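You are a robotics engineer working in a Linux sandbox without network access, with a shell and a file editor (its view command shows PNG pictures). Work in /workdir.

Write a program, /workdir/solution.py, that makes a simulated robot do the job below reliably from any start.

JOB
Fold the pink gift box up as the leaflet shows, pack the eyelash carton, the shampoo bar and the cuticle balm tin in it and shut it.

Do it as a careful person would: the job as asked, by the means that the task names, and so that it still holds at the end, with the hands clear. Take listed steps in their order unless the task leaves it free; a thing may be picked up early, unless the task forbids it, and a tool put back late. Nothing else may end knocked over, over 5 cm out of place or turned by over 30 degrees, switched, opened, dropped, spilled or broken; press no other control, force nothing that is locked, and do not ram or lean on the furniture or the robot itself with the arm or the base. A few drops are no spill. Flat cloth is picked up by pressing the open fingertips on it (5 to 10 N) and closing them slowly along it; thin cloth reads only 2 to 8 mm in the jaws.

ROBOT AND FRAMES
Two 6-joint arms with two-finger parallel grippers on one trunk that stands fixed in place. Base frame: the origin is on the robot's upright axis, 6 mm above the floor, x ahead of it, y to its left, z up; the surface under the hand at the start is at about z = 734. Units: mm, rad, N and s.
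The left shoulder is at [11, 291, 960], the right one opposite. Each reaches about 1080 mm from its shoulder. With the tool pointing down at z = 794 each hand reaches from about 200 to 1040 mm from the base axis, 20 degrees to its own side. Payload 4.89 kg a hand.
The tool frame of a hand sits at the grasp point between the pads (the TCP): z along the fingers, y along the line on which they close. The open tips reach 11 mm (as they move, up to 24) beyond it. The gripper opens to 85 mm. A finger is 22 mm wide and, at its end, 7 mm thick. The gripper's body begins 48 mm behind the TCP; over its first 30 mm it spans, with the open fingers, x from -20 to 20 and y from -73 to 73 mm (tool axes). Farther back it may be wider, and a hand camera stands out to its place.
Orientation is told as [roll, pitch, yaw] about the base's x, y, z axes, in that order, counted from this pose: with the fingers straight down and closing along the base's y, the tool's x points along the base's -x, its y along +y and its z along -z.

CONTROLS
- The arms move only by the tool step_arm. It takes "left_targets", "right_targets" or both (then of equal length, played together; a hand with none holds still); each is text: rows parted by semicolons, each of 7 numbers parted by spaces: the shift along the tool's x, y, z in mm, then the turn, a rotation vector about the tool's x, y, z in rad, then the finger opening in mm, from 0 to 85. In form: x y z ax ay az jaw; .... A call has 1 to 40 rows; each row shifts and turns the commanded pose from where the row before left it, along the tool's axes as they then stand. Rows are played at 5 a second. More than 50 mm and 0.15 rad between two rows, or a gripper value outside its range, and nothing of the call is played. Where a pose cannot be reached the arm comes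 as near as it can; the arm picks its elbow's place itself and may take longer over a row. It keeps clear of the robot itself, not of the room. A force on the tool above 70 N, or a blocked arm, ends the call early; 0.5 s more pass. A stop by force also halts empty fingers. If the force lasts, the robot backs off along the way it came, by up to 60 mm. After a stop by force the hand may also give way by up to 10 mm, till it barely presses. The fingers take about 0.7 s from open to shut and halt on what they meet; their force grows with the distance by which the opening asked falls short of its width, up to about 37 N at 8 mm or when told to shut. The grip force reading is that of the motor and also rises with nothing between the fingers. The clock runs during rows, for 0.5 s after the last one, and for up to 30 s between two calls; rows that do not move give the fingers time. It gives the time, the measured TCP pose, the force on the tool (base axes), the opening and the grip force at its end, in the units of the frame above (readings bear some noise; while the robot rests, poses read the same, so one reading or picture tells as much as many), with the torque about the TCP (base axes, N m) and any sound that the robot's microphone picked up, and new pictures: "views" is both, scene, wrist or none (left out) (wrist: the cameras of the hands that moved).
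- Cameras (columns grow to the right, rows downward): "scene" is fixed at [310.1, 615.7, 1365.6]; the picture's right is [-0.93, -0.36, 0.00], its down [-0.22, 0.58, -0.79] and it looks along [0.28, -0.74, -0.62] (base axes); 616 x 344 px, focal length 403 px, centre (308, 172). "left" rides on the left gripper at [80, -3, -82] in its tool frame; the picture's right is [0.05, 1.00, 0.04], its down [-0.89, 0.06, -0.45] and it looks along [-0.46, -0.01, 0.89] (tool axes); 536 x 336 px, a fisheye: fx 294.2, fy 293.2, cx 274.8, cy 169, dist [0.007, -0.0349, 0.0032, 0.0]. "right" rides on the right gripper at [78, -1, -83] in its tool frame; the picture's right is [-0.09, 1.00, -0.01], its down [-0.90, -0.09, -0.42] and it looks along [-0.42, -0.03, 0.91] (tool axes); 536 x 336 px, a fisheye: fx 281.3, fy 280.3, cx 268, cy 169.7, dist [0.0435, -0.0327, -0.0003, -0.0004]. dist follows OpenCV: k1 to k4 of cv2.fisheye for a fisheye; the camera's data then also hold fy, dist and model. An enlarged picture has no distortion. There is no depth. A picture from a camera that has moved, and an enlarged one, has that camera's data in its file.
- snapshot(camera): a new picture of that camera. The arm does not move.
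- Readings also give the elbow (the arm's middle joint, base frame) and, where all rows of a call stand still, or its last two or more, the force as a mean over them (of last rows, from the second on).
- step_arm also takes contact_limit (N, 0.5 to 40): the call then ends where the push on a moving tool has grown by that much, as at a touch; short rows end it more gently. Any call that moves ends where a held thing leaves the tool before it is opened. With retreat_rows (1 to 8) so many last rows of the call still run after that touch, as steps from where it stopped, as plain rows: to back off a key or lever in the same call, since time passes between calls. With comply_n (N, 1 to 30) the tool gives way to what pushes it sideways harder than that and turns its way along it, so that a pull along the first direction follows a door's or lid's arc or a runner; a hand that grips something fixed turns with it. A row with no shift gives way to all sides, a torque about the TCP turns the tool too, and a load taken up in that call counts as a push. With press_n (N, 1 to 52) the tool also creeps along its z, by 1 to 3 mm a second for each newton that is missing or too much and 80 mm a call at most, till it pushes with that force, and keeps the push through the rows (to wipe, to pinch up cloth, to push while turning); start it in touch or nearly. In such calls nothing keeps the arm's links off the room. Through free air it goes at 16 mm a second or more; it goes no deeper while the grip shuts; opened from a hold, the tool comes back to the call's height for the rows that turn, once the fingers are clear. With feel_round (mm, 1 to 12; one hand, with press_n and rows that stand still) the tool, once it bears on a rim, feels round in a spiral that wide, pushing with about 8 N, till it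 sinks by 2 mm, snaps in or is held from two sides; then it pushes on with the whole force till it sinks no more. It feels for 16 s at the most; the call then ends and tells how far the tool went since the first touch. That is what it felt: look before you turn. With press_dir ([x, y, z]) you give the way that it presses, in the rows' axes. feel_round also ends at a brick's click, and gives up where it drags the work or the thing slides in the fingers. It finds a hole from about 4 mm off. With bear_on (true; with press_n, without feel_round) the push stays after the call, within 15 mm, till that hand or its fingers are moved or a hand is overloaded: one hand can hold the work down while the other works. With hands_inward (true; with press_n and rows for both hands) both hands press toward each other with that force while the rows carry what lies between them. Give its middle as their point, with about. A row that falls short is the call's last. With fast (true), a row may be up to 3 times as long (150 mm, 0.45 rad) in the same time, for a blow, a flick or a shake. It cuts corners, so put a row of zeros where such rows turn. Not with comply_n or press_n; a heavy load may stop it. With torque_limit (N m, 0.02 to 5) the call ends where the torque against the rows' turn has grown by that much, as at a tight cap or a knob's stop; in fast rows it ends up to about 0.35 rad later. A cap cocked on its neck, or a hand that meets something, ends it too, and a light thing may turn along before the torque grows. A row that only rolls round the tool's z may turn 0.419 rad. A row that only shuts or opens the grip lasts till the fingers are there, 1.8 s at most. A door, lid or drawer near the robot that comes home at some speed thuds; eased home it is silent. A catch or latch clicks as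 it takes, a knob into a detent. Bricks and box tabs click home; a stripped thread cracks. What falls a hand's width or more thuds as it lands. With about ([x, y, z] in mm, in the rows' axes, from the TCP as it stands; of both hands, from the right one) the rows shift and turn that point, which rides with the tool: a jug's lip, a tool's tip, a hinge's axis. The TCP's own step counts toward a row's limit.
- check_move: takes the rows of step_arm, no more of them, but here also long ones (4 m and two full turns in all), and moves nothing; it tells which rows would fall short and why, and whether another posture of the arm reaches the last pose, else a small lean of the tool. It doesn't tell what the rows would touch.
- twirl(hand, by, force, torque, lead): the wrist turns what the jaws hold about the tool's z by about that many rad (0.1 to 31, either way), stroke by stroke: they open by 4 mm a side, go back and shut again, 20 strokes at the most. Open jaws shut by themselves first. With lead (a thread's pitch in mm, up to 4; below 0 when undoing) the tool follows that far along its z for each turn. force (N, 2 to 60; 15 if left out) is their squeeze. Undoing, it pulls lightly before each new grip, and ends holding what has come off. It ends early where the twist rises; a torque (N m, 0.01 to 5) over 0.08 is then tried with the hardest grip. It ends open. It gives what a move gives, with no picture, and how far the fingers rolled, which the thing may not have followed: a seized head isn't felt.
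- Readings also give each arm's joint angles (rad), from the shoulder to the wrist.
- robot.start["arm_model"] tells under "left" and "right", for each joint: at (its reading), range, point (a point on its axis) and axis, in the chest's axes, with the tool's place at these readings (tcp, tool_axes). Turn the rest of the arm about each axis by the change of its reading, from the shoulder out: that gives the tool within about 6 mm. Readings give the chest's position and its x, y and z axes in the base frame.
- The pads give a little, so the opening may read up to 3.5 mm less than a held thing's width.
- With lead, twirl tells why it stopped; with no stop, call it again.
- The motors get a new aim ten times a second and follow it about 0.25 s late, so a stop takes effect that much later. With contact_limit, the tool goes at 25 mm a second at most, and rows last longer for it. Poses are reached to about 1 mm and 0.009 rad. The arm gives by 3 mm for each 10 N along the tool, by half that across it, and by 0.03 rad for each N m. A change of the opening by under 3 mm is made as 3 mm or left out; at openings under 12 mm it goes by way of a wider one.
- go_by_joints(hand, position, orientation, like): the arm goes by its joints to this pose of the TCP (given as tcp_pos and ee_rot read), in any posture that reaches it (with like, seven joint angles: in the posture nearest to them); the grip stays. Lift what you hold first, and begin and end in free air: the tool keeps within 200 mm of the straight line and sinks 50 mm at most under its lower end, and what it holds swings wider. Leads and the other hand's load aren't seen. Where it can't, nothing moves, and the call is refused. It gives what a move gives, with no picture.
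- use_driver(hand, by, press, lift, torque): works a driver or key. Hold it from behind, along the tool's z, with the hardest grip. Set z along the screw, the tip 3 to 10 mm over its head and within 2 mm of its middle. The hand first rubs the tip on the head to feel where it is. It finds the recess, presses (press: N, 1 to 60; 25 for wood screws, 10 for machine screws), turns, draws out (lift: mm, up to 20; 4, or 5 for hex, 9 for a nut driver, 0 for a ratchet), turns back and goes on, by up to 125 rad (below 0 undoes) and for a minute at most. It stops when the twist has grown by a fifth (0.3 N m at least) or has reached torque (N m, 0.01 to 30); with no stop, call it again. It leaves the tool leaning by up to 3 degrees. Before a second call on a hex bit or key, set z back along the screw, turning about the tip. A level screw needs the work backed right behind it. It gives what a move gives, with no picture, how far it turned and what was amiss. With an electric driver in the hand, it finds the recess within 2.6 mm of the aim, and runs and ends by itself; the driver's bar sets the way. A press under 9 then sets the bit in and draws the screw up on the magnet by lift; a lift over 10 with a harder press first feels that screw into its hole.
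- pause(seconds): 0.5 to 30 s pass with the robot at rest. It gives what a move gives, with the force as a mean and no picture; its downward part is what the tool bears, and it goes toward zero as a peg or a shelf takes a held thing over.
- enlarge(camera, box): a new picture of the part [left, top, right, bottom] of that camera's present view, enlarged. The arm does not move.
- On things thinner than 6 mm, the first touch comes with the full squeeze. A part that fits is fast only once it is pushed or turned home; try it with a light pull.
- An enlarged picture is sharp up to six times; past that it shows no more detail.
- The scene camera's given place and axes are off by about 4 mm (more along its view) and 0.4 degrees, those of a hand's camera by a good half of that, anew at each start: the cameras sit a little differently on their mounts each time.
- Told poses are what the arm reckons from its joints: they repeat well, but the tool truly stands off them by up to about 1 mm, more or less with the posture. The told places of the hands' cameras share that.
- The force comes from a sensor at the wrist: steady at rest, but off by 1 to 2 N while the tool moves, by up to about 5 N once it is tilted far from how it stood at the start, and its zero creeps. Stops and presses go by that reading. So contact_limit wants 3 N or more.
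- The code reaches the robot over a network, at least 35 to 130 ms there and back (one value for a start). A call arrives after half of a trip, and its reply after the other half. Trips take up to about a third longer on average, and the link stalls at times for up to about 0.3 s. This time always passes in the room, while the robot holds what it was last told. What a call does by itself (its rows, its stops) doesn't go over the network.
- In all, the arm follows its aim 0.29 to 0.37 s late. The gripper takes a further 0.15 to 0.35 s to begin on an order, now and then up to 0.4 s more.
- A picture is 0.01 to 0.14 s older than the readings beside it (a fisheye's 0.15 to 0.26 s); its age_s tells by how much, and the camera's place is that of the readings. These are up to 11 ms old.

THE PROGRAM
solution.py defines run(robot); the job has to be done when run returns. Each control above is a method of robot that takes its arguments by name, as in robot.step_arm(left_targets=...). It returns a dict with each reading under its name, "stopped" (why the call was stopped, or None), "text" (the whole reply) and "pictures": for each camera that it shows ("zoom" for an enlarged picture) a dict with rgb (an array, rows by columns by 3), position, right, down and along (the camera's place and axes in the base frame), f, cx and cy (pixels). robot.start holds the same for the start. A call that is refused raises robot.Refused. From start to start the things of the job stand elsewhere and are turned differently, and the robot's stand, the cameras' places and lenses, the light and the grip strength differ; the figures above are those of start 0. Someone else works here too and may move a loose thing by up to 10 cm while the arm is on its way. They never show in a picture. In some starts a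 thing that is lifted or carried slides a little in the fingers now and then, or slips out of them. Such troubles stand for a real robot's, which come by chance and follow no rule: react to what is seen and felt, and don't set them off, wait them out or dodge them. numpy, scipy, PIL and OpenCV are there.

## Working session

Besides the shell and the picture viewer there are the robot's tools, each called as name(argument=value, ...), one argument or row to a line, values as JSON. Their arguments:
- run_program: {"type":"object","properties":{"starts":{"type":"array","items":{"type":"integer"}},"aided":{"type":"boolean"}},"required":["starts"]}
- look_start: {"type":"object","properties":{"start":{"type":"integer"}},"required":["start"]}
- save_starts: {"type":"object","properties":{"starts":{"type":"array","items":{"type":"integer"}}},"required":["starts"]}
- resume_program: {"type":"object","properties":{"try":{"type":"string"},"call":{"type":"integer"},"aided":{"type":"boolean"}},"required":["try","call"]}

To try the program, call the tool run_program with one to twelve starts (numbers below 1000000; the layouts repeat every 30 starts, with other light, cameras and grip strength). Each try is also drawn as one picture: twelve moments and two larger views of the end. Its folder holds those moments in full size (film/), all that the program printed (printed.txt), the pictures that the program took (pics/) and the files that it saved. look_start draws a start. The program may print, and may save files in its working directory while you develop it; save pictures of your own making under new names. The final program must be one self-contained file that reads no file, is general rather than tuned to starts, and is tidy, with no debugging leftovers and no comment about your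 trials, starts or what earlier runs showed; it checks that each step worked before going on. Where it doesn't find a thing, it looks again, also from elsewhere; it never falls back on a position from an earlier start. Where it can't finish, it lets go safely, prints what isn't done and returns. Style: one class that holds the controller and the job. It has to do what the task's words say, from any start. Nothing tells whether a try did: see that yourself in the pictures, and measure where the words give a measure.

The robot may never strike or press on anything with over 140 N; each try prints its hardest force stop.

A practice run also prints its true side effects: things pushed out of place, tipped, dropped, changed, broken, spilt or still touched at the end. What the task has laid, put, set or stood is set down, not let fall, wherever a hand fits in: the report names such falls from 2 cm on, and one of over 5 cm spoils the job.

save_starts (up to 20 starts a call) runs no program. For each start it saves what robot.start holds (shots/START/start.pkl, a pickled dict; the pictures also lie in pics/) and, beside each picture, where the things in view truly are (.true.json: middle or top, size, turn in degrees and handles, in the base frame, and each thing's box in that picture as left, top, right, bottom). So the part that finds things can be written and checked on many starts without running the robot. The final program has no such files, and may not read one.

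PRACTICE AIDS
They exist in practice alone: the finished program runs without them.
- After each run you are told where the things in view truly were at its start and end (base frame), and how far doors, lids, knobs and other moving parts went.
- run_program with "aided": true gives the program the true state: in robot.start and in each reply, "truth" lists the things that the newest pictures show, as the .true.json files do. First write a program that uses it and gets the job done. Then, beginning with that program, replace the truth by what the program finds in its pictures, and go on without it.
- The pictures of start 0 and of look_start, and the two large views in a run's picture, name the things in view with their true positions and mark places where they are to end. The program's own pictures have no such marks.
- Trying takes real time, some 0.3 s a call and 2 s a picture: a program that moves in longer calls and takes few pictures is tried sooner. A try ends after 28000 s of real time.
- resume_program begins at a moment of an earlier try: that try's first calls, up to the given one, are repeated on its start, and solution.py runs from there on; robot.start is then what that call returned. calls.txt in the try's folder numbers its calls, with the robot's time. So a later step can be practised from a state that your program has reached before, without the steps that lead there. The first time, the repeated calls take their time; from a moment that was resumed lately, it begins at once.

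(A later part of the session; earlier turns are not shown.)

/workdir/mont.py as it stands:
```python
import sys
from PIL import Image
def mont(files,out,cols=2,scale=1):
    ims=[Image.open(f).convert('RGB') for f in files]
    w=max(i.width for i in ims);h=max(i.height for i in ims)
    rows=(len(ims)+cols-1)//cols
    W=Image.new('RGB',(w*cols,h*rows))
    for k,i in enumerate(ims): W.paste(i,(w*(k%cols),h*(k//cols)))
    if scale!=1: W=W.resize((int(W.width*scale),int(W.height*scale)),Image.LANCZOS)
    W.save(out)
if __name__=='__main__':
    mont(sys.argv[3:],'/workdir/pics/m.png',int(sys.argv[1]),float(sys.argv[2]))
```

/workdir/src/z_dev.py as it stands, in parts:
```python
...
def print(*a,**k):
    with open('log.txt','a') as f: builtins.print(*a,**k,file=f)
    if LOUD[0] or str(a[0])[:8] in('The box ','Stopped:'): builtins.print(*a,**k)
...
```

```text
truly, parts that move: pink gift box left outer wall turns from 90 (shut) to 0 (open) degrees: -0 at the start, -0 to 90.5 on the way, 89.5 at the end; pink gift box left front ear turns from 90 (shut) to 0 (open) degrees: -0 at the start, -32.7 to 153.2 on the way, 89.5 at the end; pink gift box front wall turns from 90 (shut) to 0 (open) degrees: 0 at the start, 0 to 148.1 on the way, 89.3 at the end; pink gift box left wall top turns from 90 (shut) to 0 (open) degrees: -0 at the start, -0.2 to 98.8 on the way, 92.7 at the end; pink gift box left back ear turns from 90 (shut) to 0 (open) degrees: 0 at the start, -29.2 to 149.2 on the way, 89.5 at the end; pink gift box back wall turns from 90 (shut) to 0 (open) degrees: -0 at the start, -0 to 147.3 on the way, 91.1 at the end; pink gift box left inner wall turns from 90 (shut) to 0 (open) degrees: -0 at the start, -0 to 108.4 on the way, 86.6 at the end; pink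 gift box left lid wing turns from 90 (shut) to 0 (open) degrees: 0 at the start, -0.5 to 154.8 on the way, 91.4 at the end
The box is folded, packed and shut.

start 24006: the program ran to its end; ended at 1130 s after 609 calls; force stops 0; side effects: none; picture: runs/069_start24006/film.png
truly, at the start (base frame, mm): pink gift box middle [668.0, 103.0, 743.0], turned -109.0 degrees; eyelash carton middle [748.0, -250.0, 755.0], turned -14.0 degrees; pink gift box inside top [672.0, 101.0, 745.0], turned -109.0 degrees; shampoo bar middle [656.0, -253.0, 757.0], turned 79.0 degrees; cuticle balm tin middle [578.0, -185.0, 756.0], turned 178.0 degrees; gift goods board middle [665.0, -228.0, 745.0], turned -104.0 degrees; pink gift box front wall middle [589.0, 130.0, 743.0], turned to 0.0 degrees (shut 90.0, open 0.0); pink gift box right front ear middle [554.0, 22.0, 743.0], turned to -0.0 degrees (shut 90.0, open 0.0); pink gift box left front ear middle [627.0, 237.0, 743.0], turned to -0.0 degrees (shut 90.0, open 0.0); pink gift box right outer wall middle [628.0, -14.0, 743.0], turned to -0.0 degrees (shut 90.0, open 0.0); pink gift box right inner wall middle [607.0, -75.0, 743.0], turned to 0.0 degrees (shut 90.0, open 0.0); pink gift box right wall top middle [618.0, -45.0, 743.0], turned to 0.0 degrees (shut 90.0, open 0.0); pink gift box left outer wall middle [708.0, 219.0, 743.0], turned to -0.0 degrees (shut 90.0, open 0.0); pink gift box back wall middle [747.0, 76.0, 743.0], turned to -0.0 degrees (shut 90.0, open 0.0); pink gift box left wall top middle [719.0, 250.0, 743.0], turned to 0.0 degrees (shut 90.0, open 0.0); pink gift box right back ear middle [709.0, -32.0, 743.0], turned to 0.0 degrees (shut 90.0, open 0.0)
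truly, at the end (base frame, mm): pink gift box middle [683.0, 95.0, 743.0], turned -105.0 degrees; eyelash carton middle [671.0, 102.0, 753.0], turned 75.0 degrees; pink gift box inside top [686.0, 94.0, 745.0], turned -105.0 degrees; shampoo bar middle [677.0, 71.0, 770.0], turned -18.0 degrees; cuticle balm tin middle [696.0, 123.0, 769.0], turned -167.0 degrees; pink gift box left wall top middle [706.0, 182.0, 802.0], turned to 93.9 degrees (shut 90.0, open 0.0); pink gift box right wall top middle [659.0, 8.0, 802.0], turned to 94.0 degrees (shut 90.0, open 0.0); pink gift box left front ear middle [676.0, 190.0, 772.0], turned to 89.5 degrees (shut 90.0, open 0.0); pink gift box left outer wall middle [707.0, 185.0, 773.0], turned to 89.6 degrees (shut 90.0, open 0.0); pink gift box right front ear middle [630.0, 16.0, 772.0], turned to 89.5 degrees (shut 90.0, open 0.0); pink gift box right outer wall middle [658.0, 5.0, 773.0], turned to 89.6 degrees (shut 90.0, open 0.0); pink gift box left inner wall middle [705.0, 178.0, 773.0], turned to 85.4 degrees (shut 90.0, open 0.0); pink gift box left lid wing middle [704.0, 173.0, 778.0], turned to 92.7 degrees (shut 90.0, open 0.0); pink gift box right inner wall middle [660.0, 11.0, 773.0], turned to 85.3 degrees (shut 90.0, open 0.0); pink gift box right lid wing middle [662.0, 16.0, 778.0], turned to 91.6 degrees (shut 90.0, open 0.0); pink gift box left back ear middle [735.0, 174.0, 771.0], turned to 89.5 degrees (shut 90.0, open 0.0)
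truly, parts that move: pink gift box front wall turns from 90 (shut) to 0 (open) degrees: 0 at the start, 0 to 148 on the way, 89.3 at the end; pink gift box right front ear turns from 90 (shut) to 0 (open) degrees: -0 at the start, -32.5 to 152.9 on the way, 89.5 at the end; pink gift box left front ear turns from 90 (shut) to 0 (open) degrees: -0 at the start, -32.5 to 154.2 on the way, 89.5 at the end; pink gift box right outer wall turns from 90 (shut) to 0 (open) degrees: -0 at the start, -0 to 90.4 on the way, 89.6 at the end; pink gift box right inner wall turns from 90 (shut) to 0 (open) degrees: 0 at the start, 0 to 108.4 on the way, 85.3 at the end; pink gift box right wall top turns from 90 (shut) to 0 (open) degrees: 0 at the start, -0.4 to 98.7 on the way, 94 at the end; pink gift box left outer wall turns from 90 (shut) to 0 (open) degrees: -0 at the start, -0 to 90.5 on the way, 89.6 at the end; pink gift box back wall turns from 90 (shut) to 0 (open) degrees: -0 at the start, -0 to 145.5 on the way, 91.1 at the end
The box is folded, packed and shut.

start 27008: the program ran to its end; ended at 953 s after 494 calls; force stops 0; side effects: none; picture: runs/069_start27008/film.png
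truly, at the start (base frame, mm): pink gift box middle [690.0, -198.0, 745.0], turned -108.0 degrees; eyelash carton middle [737.0, -479.0, 758.0], turned -34.0 degrees; pink gift box inside top [694.0, -200.0, 747.0], turned -108.0 degrees; shampoo bar middle [697.0, -533.0, 760.0], turned 142.0 degrees; cuticle balm tin middle [655.0, -589.0, 759.0], turned -106.0 degrees; pink gift box left front ear middle [647.0, -65.0, 745.0], turned to -0.0 degrees (shut 90.0, open 0.0); pink gift box front wall middle [611.0, -173.0, 745.0], turned to 0.0 degrees (shut 90.0, open 0.0); pink gift box left outer wall middle [728.0, -81.0, 745.0], turned to -0.0 degrees (shut 90.0, open 0.0); pink gift box left wall top middle [738.0, -50.0, 745.0], turned to 0.0 degrees (shut 90.0, open 0.0); pink gift box left inner wall middle [748.0, -19.0, 745.0], turned to 0.0 degrees (shut 90.0, open 0.0); pink gift box left back ear middle [803.0, -115.0, 745.0], turned to 0.0 degrees (shut 90.0, open 0.0); pink gift box right front ear middle [577.0, -281.0, 745.0], turned to -0.0 degrees (shut 90.0, open 0.0); pink gift box right inner wall middle [632.0, -377.0, 745.0], turned to 0.0 degrees (shut 90.0, open 0.0); pink gift box right wall top middle [642.0, -347.0, 745.0], turned to 0.0 degrees (shut 90.0, open 0.0); pink gift box back wall middle [770.0, -224.0, 745.0], turned to -0.0 degrees (shut 90.0, open 0.0); gift goods board middle [707.0, -538.0, 747.0], turned -33.0 degrees
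truly, at the end (base frame, mm): pink gift box middle [701.0, -208.0, 745.0], turned -105.0 degrees; eyelash carton middle [700.0, -209.0, 755.0], turned 75.0 degrees; pink gift box inside top [705.0, -209.0, 747.0], turned -105.0 degrees; shampoo bar middle [696.0, -234.0, 772.0], turned 162.0 degrees; cuticle balm tin middle [714.0, -180.0, 771.0], turned -51.0 degrees; pink gift box left wall top middle [724.0, -121.0, 804.0], turned to 92.2 degrees (shut 90.0, open 0.0); pink gift box right wall top middle [679.0, -295.0, 804.0], turned to 93.3 degrees (shut 90.0, open 0.0); pink gift box right front ear middle [649.0, -287.0, 774.0], turned to 89.5 degrees (shut 90.0, open 0.0); pink gift box left front ear middle [694.0, -113.0, 774.0], turned to 89.5 degrees (shut 90.0, open 0.0); pink gift box right outer wall middle [678.0, -298.0, 775.0], turned to 89.5 degrees (shut 90.0, open 0.0); pink gift box left outer wall middle [725.0, -117.0, 775.0], turned to 89.5 degrees (shut 90.0, open 0.0); pink gift box right lid wing middle [682.0, -287.0, 781.0], turned to 91.0 degrees (shut 90.0, open 0.0); pink gift box left inner wall middle [723.0, -124.0, 775.0], turned to 87.1 degrees (shut 90.0, open 0.0); pink gift box right inner wall middle [680.0, -291.0, 775.0], turned to 86.0 degrees (shut 90.0, open 0.0); pink gift box left lid wing middle [723.0, -129.0, 781.0], turned to 91.7 degrees (shut 90.0, open 0.0); pink gift box left back ear middle [753.0, -128.0, 773.0], turned to 89.5 degrees (shut 90.0, open 0.0)
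truly, parts that move: pink gift box left front ear turns from 90 (shut) to 0 (open) degrees: -0 at the start, -39.7 to 152.4 on the way, 89.5 at the end; pink gift box front wall turns from 90 (shut) to 0 (open) degrees: 0 at the start, 0 to 149.7 on the way, 89.2 at the end; pink gift box left outer wall turns from 90 (shut) to 0 (open) degrees: -0 at the start, -0 to 90.5 on the way, 89.5 at the end; pink gift box left wall top turns from 90 (shut) to 0 (open) degrees: 0 at the start, -0.6 to 93.5 on the way, 92.2 at the end; pink gift box left inner wall turns from 90 (shut) to 0 (open) degrees: 0 at the start, 0 to 110.5 on the way, 87.1 at the end; pink gift box left back ear turns from 90 (shut) to 0 (open) degrees: 0 at the start, -27.1 to 150.2 on the way, 89.5 at the end; pink gift box right front ear turns from 90 (shut) to 0 (open) degrees: -0 at the start, -39.7 to 152.4 on the way, 89.5 at the end; pink gift box right inner wall turns from 90 (shut) to 0 (open) degrees: 0 at the start, 0 to 109.3 on the way, 86 at the end
The box is folded, packed and shut.

start 30003: the program ran to its end; ended at 975 s after 524 calls; force stops 0; side effects: none; picture: runs/069_start30003/film.png
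truly, at the start (base frame, mm): pink gift box middle [561.0, 103.0, 749.0], turned -119.0 degrees; eyelash carton middle [641.0, -331.0, 760.0], turned 148.0 degrees; pink gift box inside top [564.0, 101.0, 750.0], turned -119.0 degrees; shampoo bar middle [673.0, -266.0, 762.0], turned 174.0 degrees; cuticle balm tin middle [696.0, -156.0, 761.0], turned 27.0 degrees; pink gift box front wall middle [488.0, 143.0, 749.0], turned to 0.0 degrees (shut 90.0, open 0.0); pink gift box left front ear middle [544.0, 242.0, 749.0], turned to -0.0 degrees (shut 90.0, open 0.0); pink gift box left outer wall middle [621.0, 211.0, 749.0], turned to -0.0 degrees (shut 90.0, open 0.0); pink gift box left wall top middle [636.0, 240.0, 749.0], turned to 0.0 degrees (shut 90.0, open 0.0); pink gift box back wall middle [634.0, 63.0, 749.0], turned to -0.0 degrees (shut 90.0, open 0.0); pink gift box left inner wall middle [652.0, 268.0, 749.0], turned to 0.0 degrees (shut 90.0, open 0.0); pink gift box left back ear middle [688.0, 163.0, 749.0], turned to 0.0 degrees (shut 90.0, open 0.0); pink gift box right front ear middle [434.0, 44.0, 749.0], turned to -0.0 degrees (shut 90.0, open 0.0); pink gift box right outer wall middle [501.0, -4.0, 749.0], turned to -0.0 degrees (shut 90.0, open 0.0); pink gift box right wall top middle [486.0, -33.0, 749.0], turned to 0.0 degrees (shut 90.0, open 0.0); pink gift box right back ear middle [578.0, -36.0, 749.0], turned to 0.0 degrees (shut 90.0, open 0.0)
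truly, at the end (base frame, mm): pink gift box middle [571.0, 94.0, 749.0], turned -116.0 degrees; eyelash carton middle [571.0, 93.0, 758.0], turned -117.0 degrees; pink gift box inside top [574.0, 92.0, 750.0], turned -116.0 degrees; shampoo bar middle [560.0, 72.0, 775.0], turned 154.0 degrees; cuticle balm tin middle [592.0, 121.0, 773.0], turned 33.0 degrees; pink gift box left wall top middle [611.0, 175.0, 808.0], turned to 91.8 degrees (shut 90.0, open 0.0); pink gift box right wall top middle [530.0, 13.0, 807.0], turned to 92.7 degrees (shut 90.0, open 0.0); pink gift box left front ear middle [583.0, 188.0, 777.0], turned to 89.5 degrees (shut 90.0, open 0.0); pink gift box right front ear middle [503.0, 27.0, 777.0], turned to 89.5 degrees (shut 90.0, open 0.0); pink gift box left outer wall middle [612.0, 178.0, 778.0], turned to 89.5 degrees (shut 90.0, open 0.0); pink gift box right outer wall middle [529.0, 10.0, 778.0], turned to 89.5 degrees (shut 90.0, open 0.0); pink gift box left inner wall middle [609.0, 171.0, 778.0], turned to 87.5 degrees (shut 90.0, open 0.0); pink gift box right inner wall middle [532.0, 17.0, 778.0], turned to 86.6 degrees (shut 90.0, open 0.0); pink gift box right lid wing middle [535.0, 21.0, 784.0], turned to 92.0 degrees (shut 90.0, open 0.0); pink gift box left lid wing middle [608.0, 166.0, 784.0], turned to 93.0 degrees (shut 90.0, open 0.0); pink gift box right back ear middle [557.0, 0.0, 776.0], turned to 89.5 degrees (shut 90.0, open 0.0)
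truly, parts that move: pink gift box front wall turns from 90 (shut) to 0 (open) degrees: 0 at the start, 0 to 150.3 on the way, 89.3 at the end; pink gift box left front ear turns from 90 (shut) to 0 (open) degrees: -0 at the start, -41.9 to 153.6 on the way, 89.5 at the end; pink gift box left outer wall turns from 90 (shut) to 0 (open) degrees: -0 at the start, -0 to 90.5 on the way, 89.5 at the end; pink gift box left wall top turns from 90 (shut) to 0 (open) degrees: 0 at the start, -0.3 to 94.1 on the way, 91.8 at the end; pink gift box back wall turns from 90 (shut) to 0 (open) degrees: -0 at the start, -0 to 145.7 on the way, 91 at the end; pink gift box left inner wall turns from 90 (shut) to 0 (open) degrees: 0 at the start, 0 to 110.7 on the way, 87.5 at the end; pink gift box left back ear turns from 90 (shut) to 0 (open) degrees: 0 at the start, -25.7 to 149.3 on the way, 89.5 at the end; pink gift box right front ear turns from 90 (shut) to 0 (open) degrees: -0 at the start, -41.9 to 151.4 on the way, 89.5 at the end
The box is folded, packed and shut.

start 33002: the program ran to its end; ended at 1050 s after 553 calls; force stops 0; side effects: none; picture: runs/069_start33002/film.png
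truly, at the start (base frame, mm): pink gift box middle [699.0, 273.0, 743.0], turned -127.0 degrees; eyelash carton middle [711.0, -15.0, 756.0], turned -76.0 degrees; pink gift box inside top [703.0, 270.0, 744.0], turned -127.0 degrees; shampoo bar middle [802.0, -49.0, 756.0], turned -53.0 degrees; cuticle balm tin middle [903.0, -28.0, 756.0], turned 119.0 degrees; pink gift box left front ear middle [701.0, 413.0, 743.0], turned to -0.0 degrees (shut 90.0, open 0.0); pink gift box front wall middle [633.0, 322.0, 743.0], turned to 0.0 degrees (shut 90.0, open 0.0); pink gift box left outer wall middle [773.0, 371.0, 743.0], turned to -0.0 degrees (shut 90.0, open 0.0); pink gift box left wall top middle [792.0, 398.0, 743.0], turned to 0.0 degrees (shut 90.0, open 0.0); pink gift box left inner wall middle [812.0, 424.0, 743.0], turned to 0.0 degrees (shut 90.0, open 0.0); pink gift box left back ear middle [833.0, 315.0, 743.0], turned to 0.0 degrees (shut 90.0, open 0.0); pink gift box right front ear middle [566.0, 230.0, 743.0], turned to -0.0 degrees (shut 90.0, open 0.0); pink gift box back wall middle [767.0, 223.0, 743.0], turned to -0.0 degrees (shut 90.0, open 0.0); pink gift box right outer wall middle [626.0, 174.0, 743.0], turned to -0.0 degrees (shut 90.0, open 0.0); gift goods board middle [806.0, -31.0, 744.0], turned 85.0 degrees; pink gift box right wall top middle [607.0, 147.0, 743.0], turned to 0.0 degrees (shut 90.0, open 0.0)
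truly, at the end (base frame, mm): pink gift box middle [689.0, 241.0, 743.0], turned -120.0 degrees; eyelash carton middle [691.0, 241.0, 753.0], turned -120.0 degrees; pink gift box inside top [693.0, 239.0, 744.0], turned -120.0 degrees; shampoo bar middle [680.0, 219.0, 770.0], turned -31.0 degrees; cuticle balm tin middle [707.0, 262.0, 770.0], turned 119.0 degrees; pink gift box right wall top middle [644.0, 163.0, 802.0], turned to 92.5 degrees (shut 90.0, open 0.0); pink gift box left wall top middle [735.0, 319.0, 802.0], turned to 93.4 degrees (shut 90.0, open 0.0); pink gift box right front ear middle [617.0, 179.0, 771.0], turned to 89.5 degrees (shut 90.0, open 0.0); pink gift box left front ear middle [708.0, 334.0, 771.0], turned to 89.5 degrees (shut 90.0, open 0.0); pink gift box right outer wall middle [642.0, 160.0, 773.0], turned to 89.5 degrees (shut 90.0, open 0.0); pink gift box left outer wall middle [736.0, 322.0, 773.0], turned to 89.5 degrees (shut 90.0, open 0.0); pink gift box right inner wall middle [645.0, 166.0, 773.0], turned to 86.8 degrees (shut 90.0, open 0.0); pink gift box right lid wing middle [649.0, 170.0, 778.0], turned to 92.3 degrees (shut 90.0, open 0.0); pink gift box left inner wall middle [733.0, 315.0, 773.0], turned to 85.8 degrees (shut 90.0, open 0.0); pink gift box left lid wing middle [731.0, 310.0, 778.0], turned to 93.3 degrees (shut 90.0, open 0.0); pink gift box right back ear middle [669.0, 148.0, 771.0], turned to 89.5 degrees (shut 90.0, open 0.0)
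truly, parts that move: pink gift box left front ear turns from 90 (shut) to 0 (open) degrees: -0 at the start, -33.3 to 151.6 on the way, 89.5 at the end; pink gift box front wall turns from 90 (shut) to 0 (open) degrees: 0 at the start, 0 to 148.2 on the way, 89.3 at the end; pink gift box left outer wall turns from 90 (shut) to 0 (open) degrees: -0 at the start, -0 to 91.9 on the way, 89.5 at the end; pink gift box left wall top turns from 90 (shut) to 0 (open) degrees: 0 at the start, -0.4 to 97.8 on the way, 93.4 at the end; pink gift box left inner wall turns from 90 (shut) to 0 (open) degrees: 0 at the start, 0 to 109.7 on the way, 85.8 at the end; pink gift box left back ear turns from 90 (shut) to 0 (open) degrees: 0 at the start, -21.6 to 149.9 on the way, 89.5 at the end; pink gift box right front ear turns from 90 (shut) to 0 (open) degrees: -0 at the start, -33.3 to 149.5 on the way, 89.5 at the end; pink gift box back wall turns from 90 (shut) to 0 (open) degrees: -0 at the start, -0 to 144.2 on the way, 91.1 at the end
The box is folded, packed and shut.

start 36026: the program ran to its end; ended at 984 s after 506 calls; force stops 0; side effects: none; picture: runs/069_start36026/film.png
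truly, at the start (base frame, mm): pink gift box middle [500.0, 320.0, 746.0], turned -110.0 degrees; eyelash carton middle [586.0, -48.0, 758.0], turned 141.0 degrees; pink gift box inside top [504.0, 318.0, 747.0], turned -110.0 degrees; shampoo bar middle [644.0, 12.0, 761.0], turned 55.0 degrees; cuticle balm tin middle [721.0, 67.0, 759.0], turned 130.0 degrees; pink gift box left wall top middle [553.0, 467.0, 746.0], turned to 0.0 degrees (shut 90.0, open 0.0); pink gift box left outer wall middle [542.0, 436.0, 746.0], turned to -0.0 degrees (shut 90.0, open 0.0); pink gift box left inner wall middle [564.0, 497.0, 746.0], turned to 0.0 degrees (shut 90.0, open 0.0); pink gift box left front ear middle [461.0, 455.0, 746.0], turned to -0.0 degrees (shut 90.0, open 0.0); pink gift box left back ear middle [616.0, 399.0, 746.0], turned to 0.0 degrees (shut 90.0, open 0.0); gift goods board middle [669.0, -1.0, 748.0], turned 132.0 degrees; pink gift box front wall middle [422.0, 348.0, 746.0], turned to 0.0 degrees (shut 90.0, open 0.0); pink gift box back wall middle [579.0, 292.0, 746.0], turned to -0.0 degrees (shut 90.0, open 0.0); pink gift box left lid wing middle [692.0, 361.0, 746.0], turned to 0.0 degrees (shut 90.0, open 0.0); pink gift box lid middle [656.0, 264.0, 746.0], turned to -0.0 degrees (shut 90.0, open 0.0); pink gift box right inner wall middle [437.0, 143.0, 746.0], turned to 0.0 degrees (shut 90.0, open 0.0)
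truly, at the end (base frame, mm): pink gift box middle [519.0, 337.0, 746.0], turned -113.0 degrees; eyelash carton middle [520.0, 337.0, 755.0], turned -113.0 degrees; pink gift box inside top [523.0, 335.0, 747.0], turned -113.0 degrees; shampoo bar middle [509.0, 313.0, 773.0], turned -25.0 degrees; cuticle balm tin middle [536.0, 364.0, 771.0], turned 125.0 degrees; pink gift box left wall top middle [555.0, 420.0, 805.0], turned to 93.5 degrees (shut 90.0, open 0.0); pink gift box right wall top middle [483.0, 254.0, 805.0], turned to 94.0 degrees (shut 90.0, open 0.0); pink gift box left front ear middle [527.0, 432.0, 774.0], turned to 89.5 degrees (shut 90.0, open 0.0); pink gift box right front ear middle [455.0, 266.0, 774.0], turned to 89.5 degrees (shut 90.0, open 0.0); pink gift box left outer wall middle [556.0, 423.0, 776.0], turned to 89.5 degrees (shut 90.0, open 0.0); pink gift box right outer wall middle [482.0, 251.0, 776.0], turned to 89.5 degrees (shut 90.0, open 0.0); pink gift box left inner wall middle [553.0, 416.0, 776.0], turned to 85.8 degrees (shut 90.0, open 0.0); pink gift box left lid wing middle [552.0, 411.0, 781.0], turned to 92.7 degrees (shut 90.0, open 0.0); pink gift box right lid wing middle [487.0, 261.0, 781.0], turned to 89.0 degrees (shut 90.0, open 0.0); pink gift box right inner wall middle [485.0, 257.0, 775.0], turned to 85.3 degrees (shut 90.0, open 0.0); pink gift box left back ear middle [582.0, 408.0, 774.0], turned to 89.5 degrees (shut 90.0, open 0.0)
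truly, parts that move: pink gift box left wall top turns from 90 (shut) to 0 (open) degrees: 0 at the start, -0.4 to 98.5 on the way, 93.5 at the end; pink gift box left outer wall turns from 90 (shut) to 0 (open) degrees: -0 at the start, -0 to 90.5 on the way, 89.5 at the end; pink gift box left inner wall turns from 90 (shut) to 0 (open) degrees: 0 at the start, 0 to 109.7 on the way, 85.8 at the end; pink gift box left front ear turns from 90 (shut) to 0 (open) degrees: -0 at the start, -40.6 to 150.7 on the way, 89.5 at the end; pink gift box left back ear turns from 90 (shut) to 0 (open) degrees: 0 at the start, -23.9 to 150 on the way, 89.5 at the end; pink gift box front wall turns from 90 (shut) to 0 (open) degrees: 0 at the start, 0 to 149.9 on the way, 89.2 at the end; pink gift box back wall turns from 90 (shut) to 0 (open) degrees: -0 at the start, -0 to 145 on the way, 91.1 at the end; pink gift box left lid wing turns from 90 (shut) to 0 (open) degrees: 0 at the start, 0 to 157.1 on the way, 92.7 at the end
The box is folded, packed and shut.

start 39004: the program ran to its end; ended at 1012 s after 550 calls; force stops 0; side effects: none; picture: runs/069_start39004/film.png
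truly, at the start (base frame, mm): pink gift box middle [673.0, 232.0, 734.0], turned -59.0 degrees; eyelash carton middle [827.0, -125.0, 746.0], turned 161.0 degrees; pink gift box inside top [676.0, 234.0, 736.0], turned -59.0 degrees; shampoo bar middle [799.0, -195.0, 748.0], turned -139.0 degrees; cuticle balm tin middle [794.0, -270.0, 747.0], turned -64.0 degrees; pink gift box left front ear middle [544.0, 287.0, 734.0], turned to -0.0 degrees (shut 90.0, open 0.0); pink gift box left outer wall middle [610.0, 337.0, 734.0], turned to -0.0 degrees (shut 90.0, open 0.0); pink gift box left wall top middle [593.0, 366.0, 734.0], turned to 0.0 degrees (shut 90.0, open 0.0); pink gift box left inner wall middle [576.0, 393.0, 734.0], turned to 0.0 degrees (shut 90.0, open 0.0); pink gift box front wall middle [602.0, 189.0, 734.0], turned to 0.0 degrees (shut 90.0, open 0.0); pink gift box left back ear middle [685.0, 372.0, 734.0], turned to 0.0 degrees (shut 90.0, open 0.0); pink gift box back wall middle [745.0, 275.0, 734.0], turned to -0.0 degrees (shut 90.0, open 0.0); gift goods board middle [813.0, -204.0, 735.0], turned -10.0 degrees; pink gift box right front ear middle [661.0, 92.0, 734.0], turned to -0.0 degrees (shut 90.0, open 0.0); pink gift box left lid wing middle [762.0, 406.0, 734.0], turned to 0.0 degrees (shut 90.0, open 0.0); pink gift box right outer wall middle [736.0, 126.0, 734.0], turned to -0.0 degrees (shut 90.0, open 0.0)
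truly, at the end (base frame, mm): pink gift box middle [724.0, 223.0, 734.0], turned -62.0 degrees; eyelash carton middle [725.0, 224.0, 743.0], turned -63.0 degrees; pink gift box inside top [728.0, 225.0, 736.0], turned -62.0 degrees; shampoo bar middle [736.0, 200.0, 761.0], turned -153.0 degrees; cuticle balm tin middle [715.0, 253.0, 760.0], turned 6.0 degrees; pink gift box left wall top middle [683.0, 303.0, 793.0], turned to 93.4 degrees (shut 90.0, open 0.0); pink gift box right wall top middle [766.0, 143.0, 793.0], turned to 92.2 degrees (shut 90.0, open 0.0); pink gift box left front ear middle [656.0, 288.0, 763.0], turned to 89.5 degrees (shut 90.0, open 0.0); pink gift box right front ear middle [739.0, 129.0, 763.0], turned to 89.5 degrees (shut 90.0, open 0.0); pink gift box left outer wall middle [681.0, 306.0, 764.0], turned to 89.5 degrees (shut 90.0, open 0.0); pink gift box right outer wall middle [768.0, 140.0, 764.0], turned to 89.5 degrees (shut 90.0, open 0.0); pink gift box left lid wing middle [687.0, 296.0, 769.0], turned to 89.1 degrees (shut 90.0, open 0.0); pink gift box left inner wall middle [684.0, 299.0, 764.0], turned to 85.9 degrees (shut 90.0, open 0.0); pink gift box right inner wall middle [764.0, 146.0, 764.0], turned to 87.1 degrees (shut 90.0, open 0.0); pink gift box right lid wing middle [763.0, 151.0, 769.0], turned to 91.6 degrees (shut 90.0, open 0.0); pink gift box left back ear middle [709.0, 316.0, 762.0], turned to 89.5 degrees (shut 90.0, open 0.0)
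truly, parts that move: pink gift box left front ear turns from 90 (shut) to 0 (open) degrees: -0 at the start, -31.8 to 154.7 on the way, 89.5 at the end; pink gift box left outer wall turns from 90 (shut) to 0 (open) degrees: -0 at the start, -0 to 90.5 on the way, 89.5 at the end; pink gift box left wall top turns from 90 (shut) to 0 (open) degrees: 0 at the start, -0.4 to 98.5 on the way, 93.4 at the end; pink gift box left inner wall turns from 90 (shut) to 0 (open) degrees: 0 at the start, 0 to 110.8 on the way, 85.9 at the end; pink gift box front wall turns from 90 (shut) to 0 (open) degrees: 0 at the start, 0 to 147.9 on the way, 89.3 at the end; pink gift box left back ear turns from 90 (shut) to 0 (open) degrees: 0 at the start, -27.9 to 146 on the way, 89.5 at the end; pink gift box back wall turns from 90 (shut) to 0 (open) degrees: -0 at the start, -0 to 146.5 on the way, 91 at the end; pink gift box right front ear turns from 90 (shut) to 0 (open) degrees: -0 at the start, -31.8 to 151.1 on the way, 89.5 at the end
The box is folded, packed and shut.

start 42015: the program ran to its end; ended at 962 s after 507 calls; force stops 0; side effects: none; picture: runs/069_start42015/film.png
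truly, at the start (base frame, mm): pink gift box middle [564.0, 13.0, 739.0], turned -57.0 degrees; eyelash carton middle [571.0, -372.0, 751.0], turned -174.0 degrees; pink gift box inside top [567.0, 15.0, 740.0], turned -57.0 degrees; shampoo bar middle [524.0, -285.0, 753.0], turned -8.0 degrees; cuticle balm tin middle [493.0, -221.0, 751.0], turned 109.0 degrees; gift goods board middle [546.0, -301.0, 740.0], turned -155.0 degrees; pink gift box left back ear middle [572.0, 153.0, 739.0], turned to 0.0 degrees (shut 90.0, open 0.0); pink gift box left outer wall middle [498.0, 117.0, 739.0], turned to -0.0 degrees (shut 90.0, open 0.0); pink gift box left wall top middle [480.0, 145.0, 739.0], turned to 0.0 degrees (shut 90.0, open 0.0); pink gift box left inner wall middle [463.0, 172.0, 739.0], turned to 0.0 degrees (shut 90.0, open 0.0); pink gift box back wall middle [634.0, 58.0, 739.0], turned to -0.0 degrees (shut 90.0, open 0.0); pink gift box left lid wing middle [648.0, 190.0, 739.0], turned to 0.0 degrees (shut 90.0, open 0.0); pink gift box left front ear middle [433.0, 65.0, 739.0], turned to -0.0 degrees (shut 90.0, open 0.0); pink gift box lid middle [703.0, 102.0, 739.0], turned to -0.0 degrees (shut 90.0, open 0.0); pink gift box front wall middle [493.0, -31.0, 739.0], turned to 0.0 degrees (shut 90.0, open 0.0); pink gift box right back ear middle [694.0, -38.0, 739.0], turned to 0.0 degrees (shut 90.0, open 0.0)
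truly, at the end (base frame, mm): pink gift box middle [572.0, 18.0, 739.0], turned -59.0 degrees; eyelash carton middle [572.0, 19.0, 748.0], turned -59.0 degrees; pink gift box inside top [576.0, 20.0, 740.0], turned -59.0 degrees; shampoo bar middle [587.0, -2.0, 766.0], turned 31.0 degrees; cuticle balm tin middle [562.0, 49.0, 764.0], turned 170.0 degrees; pink gift box right wall top middle [619.0, -59.0, 797.0], turned to 92.5 degrees (shut 90.0, open 0.0); pink gift box left wall top middle [525.0, 95.0, 797.0], turned to 92.6 degrees (shut 90.0, open 0.0); pink gift box right front ear middle [593.0, -75.0, 767.0], turned to 89.5 degrees (shut 90.0, open 0.0); pink gift box left front ear middle [499.0, 79.0, 767.0], turned to 89.5 degrees (shut 90.0, open 0.0); pink gift box right outer wall middle [621.0, -62.0, 768.0], turned to 89.5 degrees (shut 90.0, open 0.0); pink gift box left outer wall middle [524.0, 98.0, 768.0], turned to 89.5 degrees (shut 90.0, open 0.0); pink gift box right inner wall middle [617.0, -56.0, 768.0], turned to 86.8 degrees (shut 90.0, open 0.0); pink gift box right lid wing middle [615.0, -51.0, 774.0], turned to 92.3 degrees (shut 90.0, open 0.0); pink gift box left inner wall middle [527.0, 92.0, 768.0], turned to 86.7 degrees (shut 90.0, open 0.0); pink gift box left lid wing middle [531.0, 88.0, 774.0], turned to 92.1 degrees (shut 90.0, open 0.0); pink gift box right back ear middle [645.0, -44.0, 766.0], turned to 89.5 degrees (shut 90.0, open 0.0)
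truly, parts that move: pink gift box left back ear turns from 90 (shut) to 0 (open) degrees: 0 at the start, -27.9 to 149.1 on the way, 89.8 at the end; pink gift box left outer wall turns from 90 (shut) to 0 (open) degrees: -0 at the start, -0 to 90.4 on the way, 89.5 at the end; pink gift box left wall top turns from 90 (shut) to 0 (open) degrees: 0 at the start, -0.3 to 98.8 on the way, 92.6 at the end; pink gift box left inner wall turns from 90 (shut) to 0 (open) degrees: 0 at the start, 0 to 110.5 on the way, 86.7 at the end; pink gift box back wall turns from 90 (shut) to 0 (open) degrees: -0 at the start, -0 to 146.8 on the way, 91.1 at the end; pink gift box left lid wing turns from 90 (shut) to 0 (open) degrees: 0 at the start, 0 to 156.4 on the way, 92.1 at the end; pink gift box left front ear turns from 90 (shut) to 0 (open) degrees: -0 at the start, -51.6 to 152.6 on the way, 89.5 at the end; pink gift box lid turns from 90 (shut) to 0 (open) degrees: -0 at the start, -49.9 to 91.4 on the way, 91.3 at the end
The box is folded, packed and shut.

start 45018: the program ran to its end; ended at 951 s after 506 calls; force stops 0; side effects: none; picture: runs/069_start45018/film.png
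truly, at the start (base frame, mm): pink gift box middle [744.0, 232.0, 740.0], turned -106.0 degrees; eyelash carton middle [775.0, -252.0, 753.0], turned 62.0 degrees; pink gift box inside top [748.0, 231.0, 742.0], turned -106.0 degrees; shampoo bar middle [687.0, -209.0, 754.0], turned -69.0 degrees; cuticle balm tin middle [578.0, -186.0, 754.0], turned 79.0 degrees; pink gift box front wall middle [664.0, 255.0, 740.0], turned to 0.0 degrees (shut 90.0, open 0.0); pink gift box left front ear middle [697.0, 364.0, 740.0], turned to -0.0 degrees (shut 90.0, open 0.0); gift goods board middle [679.0, -226.0, 742.0], turned -109.0 degrees; pink gift box right front ear middle [634.0, 145.0, 740.0], turned to -0.0 degrees (shut 90.0, open 0.0); pink gift box left outer wall middle [778.0, 350.0, 740.0], turned to -0.0 degrees (shut 90.0, open 0.0); pink gift box left wall top middle [787.0, 382.0, 740.0], turned to 0.0 degrees (shut 90.0, open 0.0); pink gift box left inner wall middle [796.0, 413.0, 740.0], turned to 0.0 degrees (shut 90.0, open 0.0); pink gift box right outer wall middle [711.0, 113.0, 740.0], turned to -0.0 degrees (shut 90.0, open 0.0); pink gift box back wall middle [825.0, 209.0, 740.0], turned to -0.0 degrees (shut 90.0, open 0.0); pink gift box right wall top middle [702.0, 82.0, 740.0], turned to 0.0 degrees (shut 90.0, open 0.0); pink gift box left back ear middle [855.0, 319.0, 740.0], turned to 0.0 degrees (shut 90.0, open 0.0)
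truly, at the end (base frame, mm): pink gift box middle [758.0, 232.0, 740.0], turned -109.0 degrees; eyelash carton middle [762.0, 238.0, 750.0], turned 70.0 degrees; pink gift box inside top [761.0, 230.0, 742.0], turned -109.0 degrees; shampoo bar middle [751.0, 208.0, 767.0], turned -20.0 degrees; cuticle balm tin middle [773.0, 260.0, 767.0], turned 91.0 degrees; pink gift box right wall top middle [728.0, 146.0, 799.0], turned to 93.1 degrees (shut 90.0, open 0.0); pink gift box left wall top middle [787.0, 317.0, 799.0], turned to 93.4 degrees (shut 90.0, open 0.0); pink gift box right front ear middle [699.0, 157.0, 769.0], turned to 89.5 degrees (shut 90.0, open 0.0); pink gift box right outer wall middle [727.0, 143.0, 770.0], turned to 89.5 degrees (shut 90.0, open 0.0); pink gift box left front ear middle [758.0, 327.0, 769.0], turned to 89.5 degrees (shut 90.0, open 0.0); pink gift box left outer wall middle [788.0, 320.0, 770.0], turned to 89.5 degrees (shut 90.0, open 0.0); pink gift box right inner wall middle [729.0, 150.0, 770.0], turned to 86.2 degrees (shut 90.0, open 0.0); pink gift box left inner wall middle [786.0, 313.0, 770.0], turned to 85.9 degrees (shut 90.0, open 0.0); pink gift box left lid wing middle [785.0, 308.0, 776.0], turned to 92.3 degrees (shut 90.0, open 0.0); pink gift box right back ear middle [756.0, 137.0, 768.0], turned to 89.5 degrees (shut 90.0, open 0.0); pink gift box left back ear middle [815.0, 307.0, 768.0], turned to 89.5 degrees (shut 90.0, open 0.0)
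truly, parts that move: pink gift box front wall turns from 90 (shut) to 0 (open) degrees: 0 at the start, 0 to 148.2 on the way, 89.3 at the end; pink gift box left front ear turns from 90 (shut) to 0 (open) degrees: -0 at the start, -33.3 to 151.8 on the way, 89.5 at the end; pink gift box right front ear turns from 90 (shut) to 0 (open) degrees: -0 at the start, -33.3 to 151.6 on the way, 89.5 at the end; pink gift box left outer wall turns from 90 (shut) to 0 (open) degrees: -0 at the start, -0 to 90.4 on the way, 89.5 at the end; pink gift box left wall top turns from 90 (shut) to 0 (open) degrees: 0 at the start, -0.2 to 97.8 on the way, 93.4 at the end; pink gift box left inner wall turns from 90 (shut) to 0 (open) degrees: 0 at the start, 0 to 108.5 on the way, 85.9 at the end; pink gift box right outer wall turns from 90 (shut) to 0 (open) degrees: -0 at the start, -0 to 90.5 on the way, 89.5 at the end; pink gift box back wall turns from 90 (shut) to 0 (open) degrees: -0 at the start, -0 to 145.2 on the way, 91.1 at the end
The box is folded, packed and shut.

start 48005: the program ran to its end; ended at 1033 s after 552 calls; force stops 0; side effects: none; picture: runs/069_start48005/film.png
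truly, at the start (base frame, mm): pink gift box middle [569.0, 214.0, 747.0], turned -119.0 degrees; eyelash carton middle [617.0, -182.0, 759.0], turned 100.0 degrees; pink gift box inside top [573.0, 213.0, 748.0], turned -119.0 degrees; shampoo bar middle [646.0, -264.0, 760.0], turned -167.0 degrees; cuticle balm tin middle [661.0, -366.0, 759.0], turned -3.0 degrees; pink gift box back wall middle [643.0, 174.0, 747.0], turned to -0.0 degrees (shut 90.0, open 0.0); pink gift box left outer wall middle [628.0, 322.0, 747.0], turned to -0.0 degrees (shut 90.0, open 0.0); pink gift box left back ear middle [696.0, 275.0, 747.0], turned to 0.0 degrees (shut 90.0, open 0.0); pink gift box front wall middle [496.0, 254.0, 747.0], turned to 0.0 degrees (shut 90.0, open 0.0); pink gift box left wall top middle [644.0, 351.0, 747.0], turned to 0.0 degrees (shut 90.0, open 0.0); pink gift box left front ear middle [552.0, 354.0, 747.0], turned to -0.0 degrees (shut 90.0, open 0.0); pink gift box lid middle [715.0, 135.0, 747.0], turned to -0.0 degrees (shut 90.0, open 0.0); pink gift box left inner wall middle [659.0, 380.0, 747.0], turned to 0.0 degrees (shut 90.0, open 0.0); pink gift box left lid wing middle [765.0, 226.0, 747.0], turned to 0.0 degrees (shut 90.0, open 0.0); pink gift box right back ear middle [587.0, 75.0, 747.0], turned to 0.0 degrees (shut 90.0, open 0.0); pink gift box right outer wall middle [511.0, 106.0, 747.0], turned to -0.0 degrees (shut 90.0, open 0.0)
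truly, at the end (base frame, mm): pink gift box middle [582.0, 208.0, 747.0], turned -116.0 degrees; eyelash carton middle [583.0, 207.0, 757.0], turned 64.0 degrees; pink gift box inside top [586.0, 206.0, 748.0], turned -116.0 degrees; shampoo bar middle [575.0, 184.0, 775.0], turned 151.0 degrees; cuticle balm tin middle [603.0, 235.0, 774.0], turned 20.0 degrees; pink gift box left wall top middle [622.0, 289.0, 806.0], turned to 92.9 degrees (shut 90.0, open 0.0); pink gift box right wall top middle [543.0, 127.0, 805.0], turned to 94.0 degrees (shut 90.0, open 0.0); pink gift box left front ear middle [594.0, 302.0, 775.0], turned to 89.5 degrees (shut 90.0, open 0.0); pink gift box right front ear middle [515.0, 140.0, 775.0], turned to 89.5 degrees (shut 90.0, open 0.0); pink gift box left outer wall middle [623.0, 292.0, 776.0], turned to 89.5 degrees (shut 90.0, open 0.0); pink gift box right outer wall middle [541.0, 124.0, 776.0], turned to 89.6 degrees (shut 90.0, open 0.0); pink gift box left inner wall middle [620.0, 286.0, 776.0], turned to 86.4 degrees (shut 90.0, open 0.0); pink gift box left lid wing middle [619.0, 281.0, 782.0], turned to 91.6 degrees (shut 90.0, open 0.0); pink gift box right inner wall middle [544.0, 130.0, 776.0], turned to 85.3 degrees (shut 90.0, open 0.0); pink gift box right lid wing middle [547.0, 134.0, 782.0], turned to 91.6 degrees (shut 90.0, open 0.0); pink gift box left back ear middle [648.0, 276.0, 774.0], turned to 89.5 degrees (shut 90.0, open 0.0)
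truly, parts that move: pink gift box back wall turns from 90 (shut) to 0 (open) degrees: -0 at the start, -0 to 145.6 on the way, 91 at the end; pink gift box left outer wall turns from 90 (shut) to 0 (open) degrees: -0 at the start, -0 to 90.5 on the way, 89.5 at the end; pink gift box left back ear turns from 90 (shut) to 0 (open) degrees: 0 at the start, -25.5 to 149.9 on the way, 89.5 at the end; pink gift box front wall turns from 90 (shut) to 0 (open) degrees: 0 at the start, 0 to 150.4 on the way, 89.3 at the end; pink gift box left wall top turns from 90 (shut) to 0 (open) degrees: 0 at the start, -0.6 to 95.8 on the way, 92.9 at the end; pink gift box left front ear turns from 90 (shut) to 0 (open) degrees: -0 at the start, -42.5 to 152.1 on the way, 89.5 at the end; pink gift box lid turns from 90 (shut) to 0 (open) degrees: -0 at the start, -48.6 to 91.4 on the way, 91.4 at the end; pink gift box left inner wall turns from 90 (shut) to 0 (open) degrees: 0 at the start, 0 to 108.4 on the way, 86.4 at the end
The box is folded, packed and shut.
```

```bash
cd /workdir; python3 mont.py 4 0.62 runs/069_*/film/11_*.png; python3 - <<'E'
import glob,json,os,numpy as np
for d in sorted(glob.glob('runs/069_*')):
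    L=[l.split() for l in open(d+'/calls.txt')];t=[float(l[1]) for l in L]
    longp=[int(l[0]) for l,a,b in zip(L[1:],t,t[1:]) if l[3]=='pause' and b-a>3]
    en=[int(l[0]) for l in L if l[3]=='enlarge']
    seg=[sum(a<e<=b for e in en) for a,b in zip([0]+longp,longp+[9999])]
    print(d[14:],seg,longp[-2:],len(os.listdir(d+'/pics'))//2)
E
```

```text
20030 [8, 10, 2, 0, 4, 0, 10, 6, 6, 0, 4, 0, 4, 35, 2] [370, 535] 94
21025 [8, 10, 2, 0, 4, 0, 8, 6, 6, 0, 4, 0, 2, 35, 2] [355, 519] 90
22011 [8, 14, 2, 0, 4, 0, 10, 6, 6, 0, 4, 0, 2, 37, 2] [376, 546] 98
24006 [8, 6, 2, 0, 4, 0, 10, 6, 6, 0, 4, 0, 4, 65, 2] [345, 599] 120
27008 [8, 6, 2, 0, 4, 0, 8, 6, 6, 0, 4, 0, 2, 35, 2] [320, 484] 86
30003 [8, 6, 2, 0, 4, 0, 10, 6, 6, 0, 4, 0, 4, 37, 2] [341, 514] 92
33002 [8, 6, 2, 0, 4, 0, 10, 6, 10, 0, 4, 0, 4, 37, 2] [371, 543] 96
36026 [8, 6, 2, 0, 4, 0, 8, 6, 8, 0, 4, 0, 2, 35, 2] [334, 496] 88
39004 [8, 10, 2, 0, 4, 0, 8, 6, 6, 0, 4, 0, 2, 39, 2] [348, 540] 94
42015 [8, 6, 2, 0, 4, 0, 10, 6, 6, 0, 4, 0, 2, 35, 2] [332, 497] 88
45018 [8, 6, 2, 0, 4, 0, 8, 6, 6, 0, 4, 0, 2, 37, 2] [323, 496] 88
48005 [8, 6, 2, 0, 4, 0, 10, 6, 6, 0, 4, 0, 4, 42, 2] [347, 542] 97
```

View /workdir/pics/m.png

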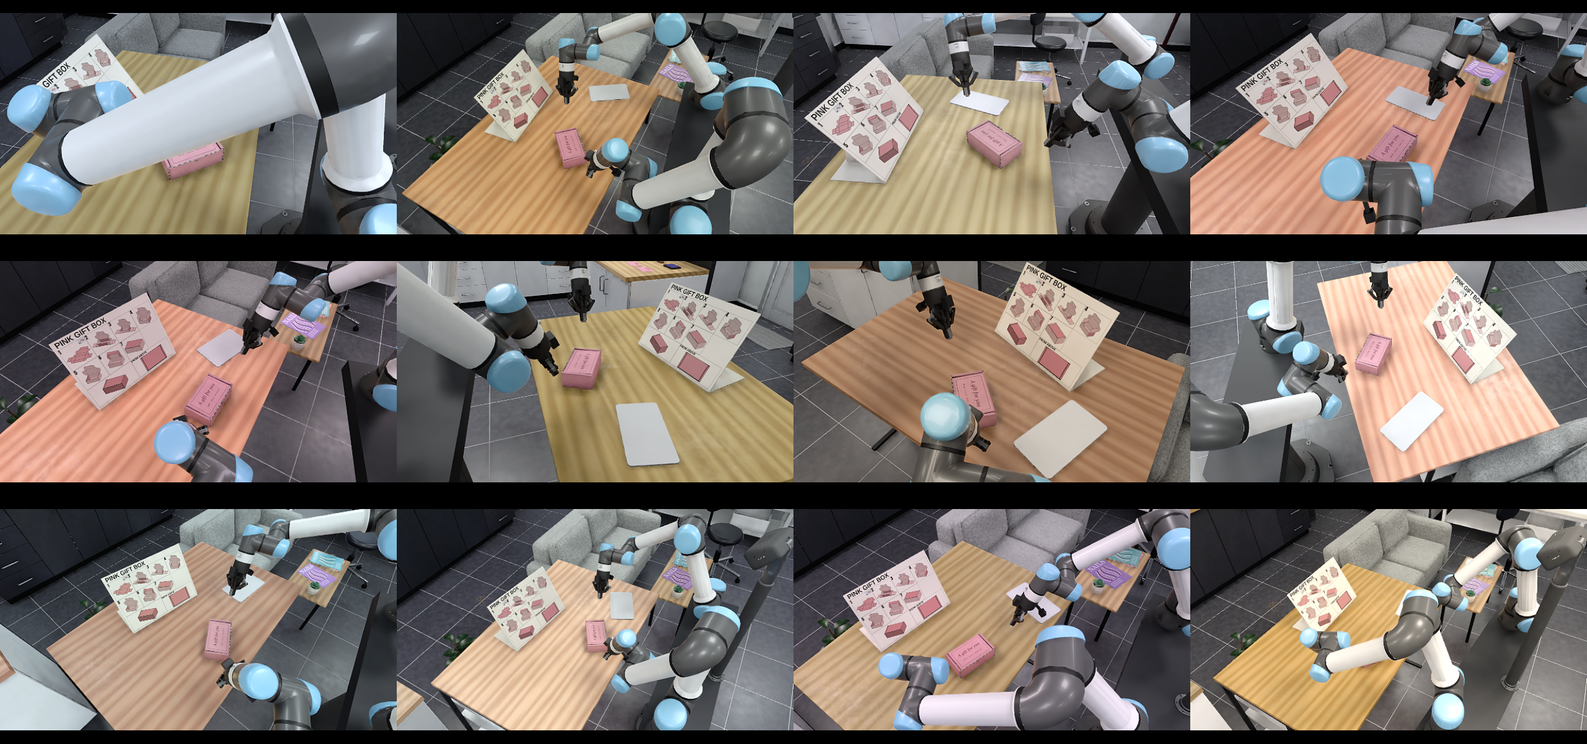

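```bash
cd /workdir && python3 - <<'E'
import glob
from mont import mont
last=[sorted(glob.glob(d+'/pics/*.png'))[-1] for d in sorted(glob.glob('runs/069_*'))]
from PIL import Image
w=Image.open(last[0]).width;print(w,last[0])
mont(last,'pics/m1.png',6,200/w)
P=sorted(glob.glob('runs/069_start24006/pics/*.png'))[-67:-2];mont(P,'pics/m2.png',11,150/w)
P=sorted(glob.glob('runs/069_start48005/pics/*.png'))[-44:-2];mont(P,'pics/m3.png',11,130/w)
E
```

```text
536 runs/069_start20030/pics/597_zoom.png
```

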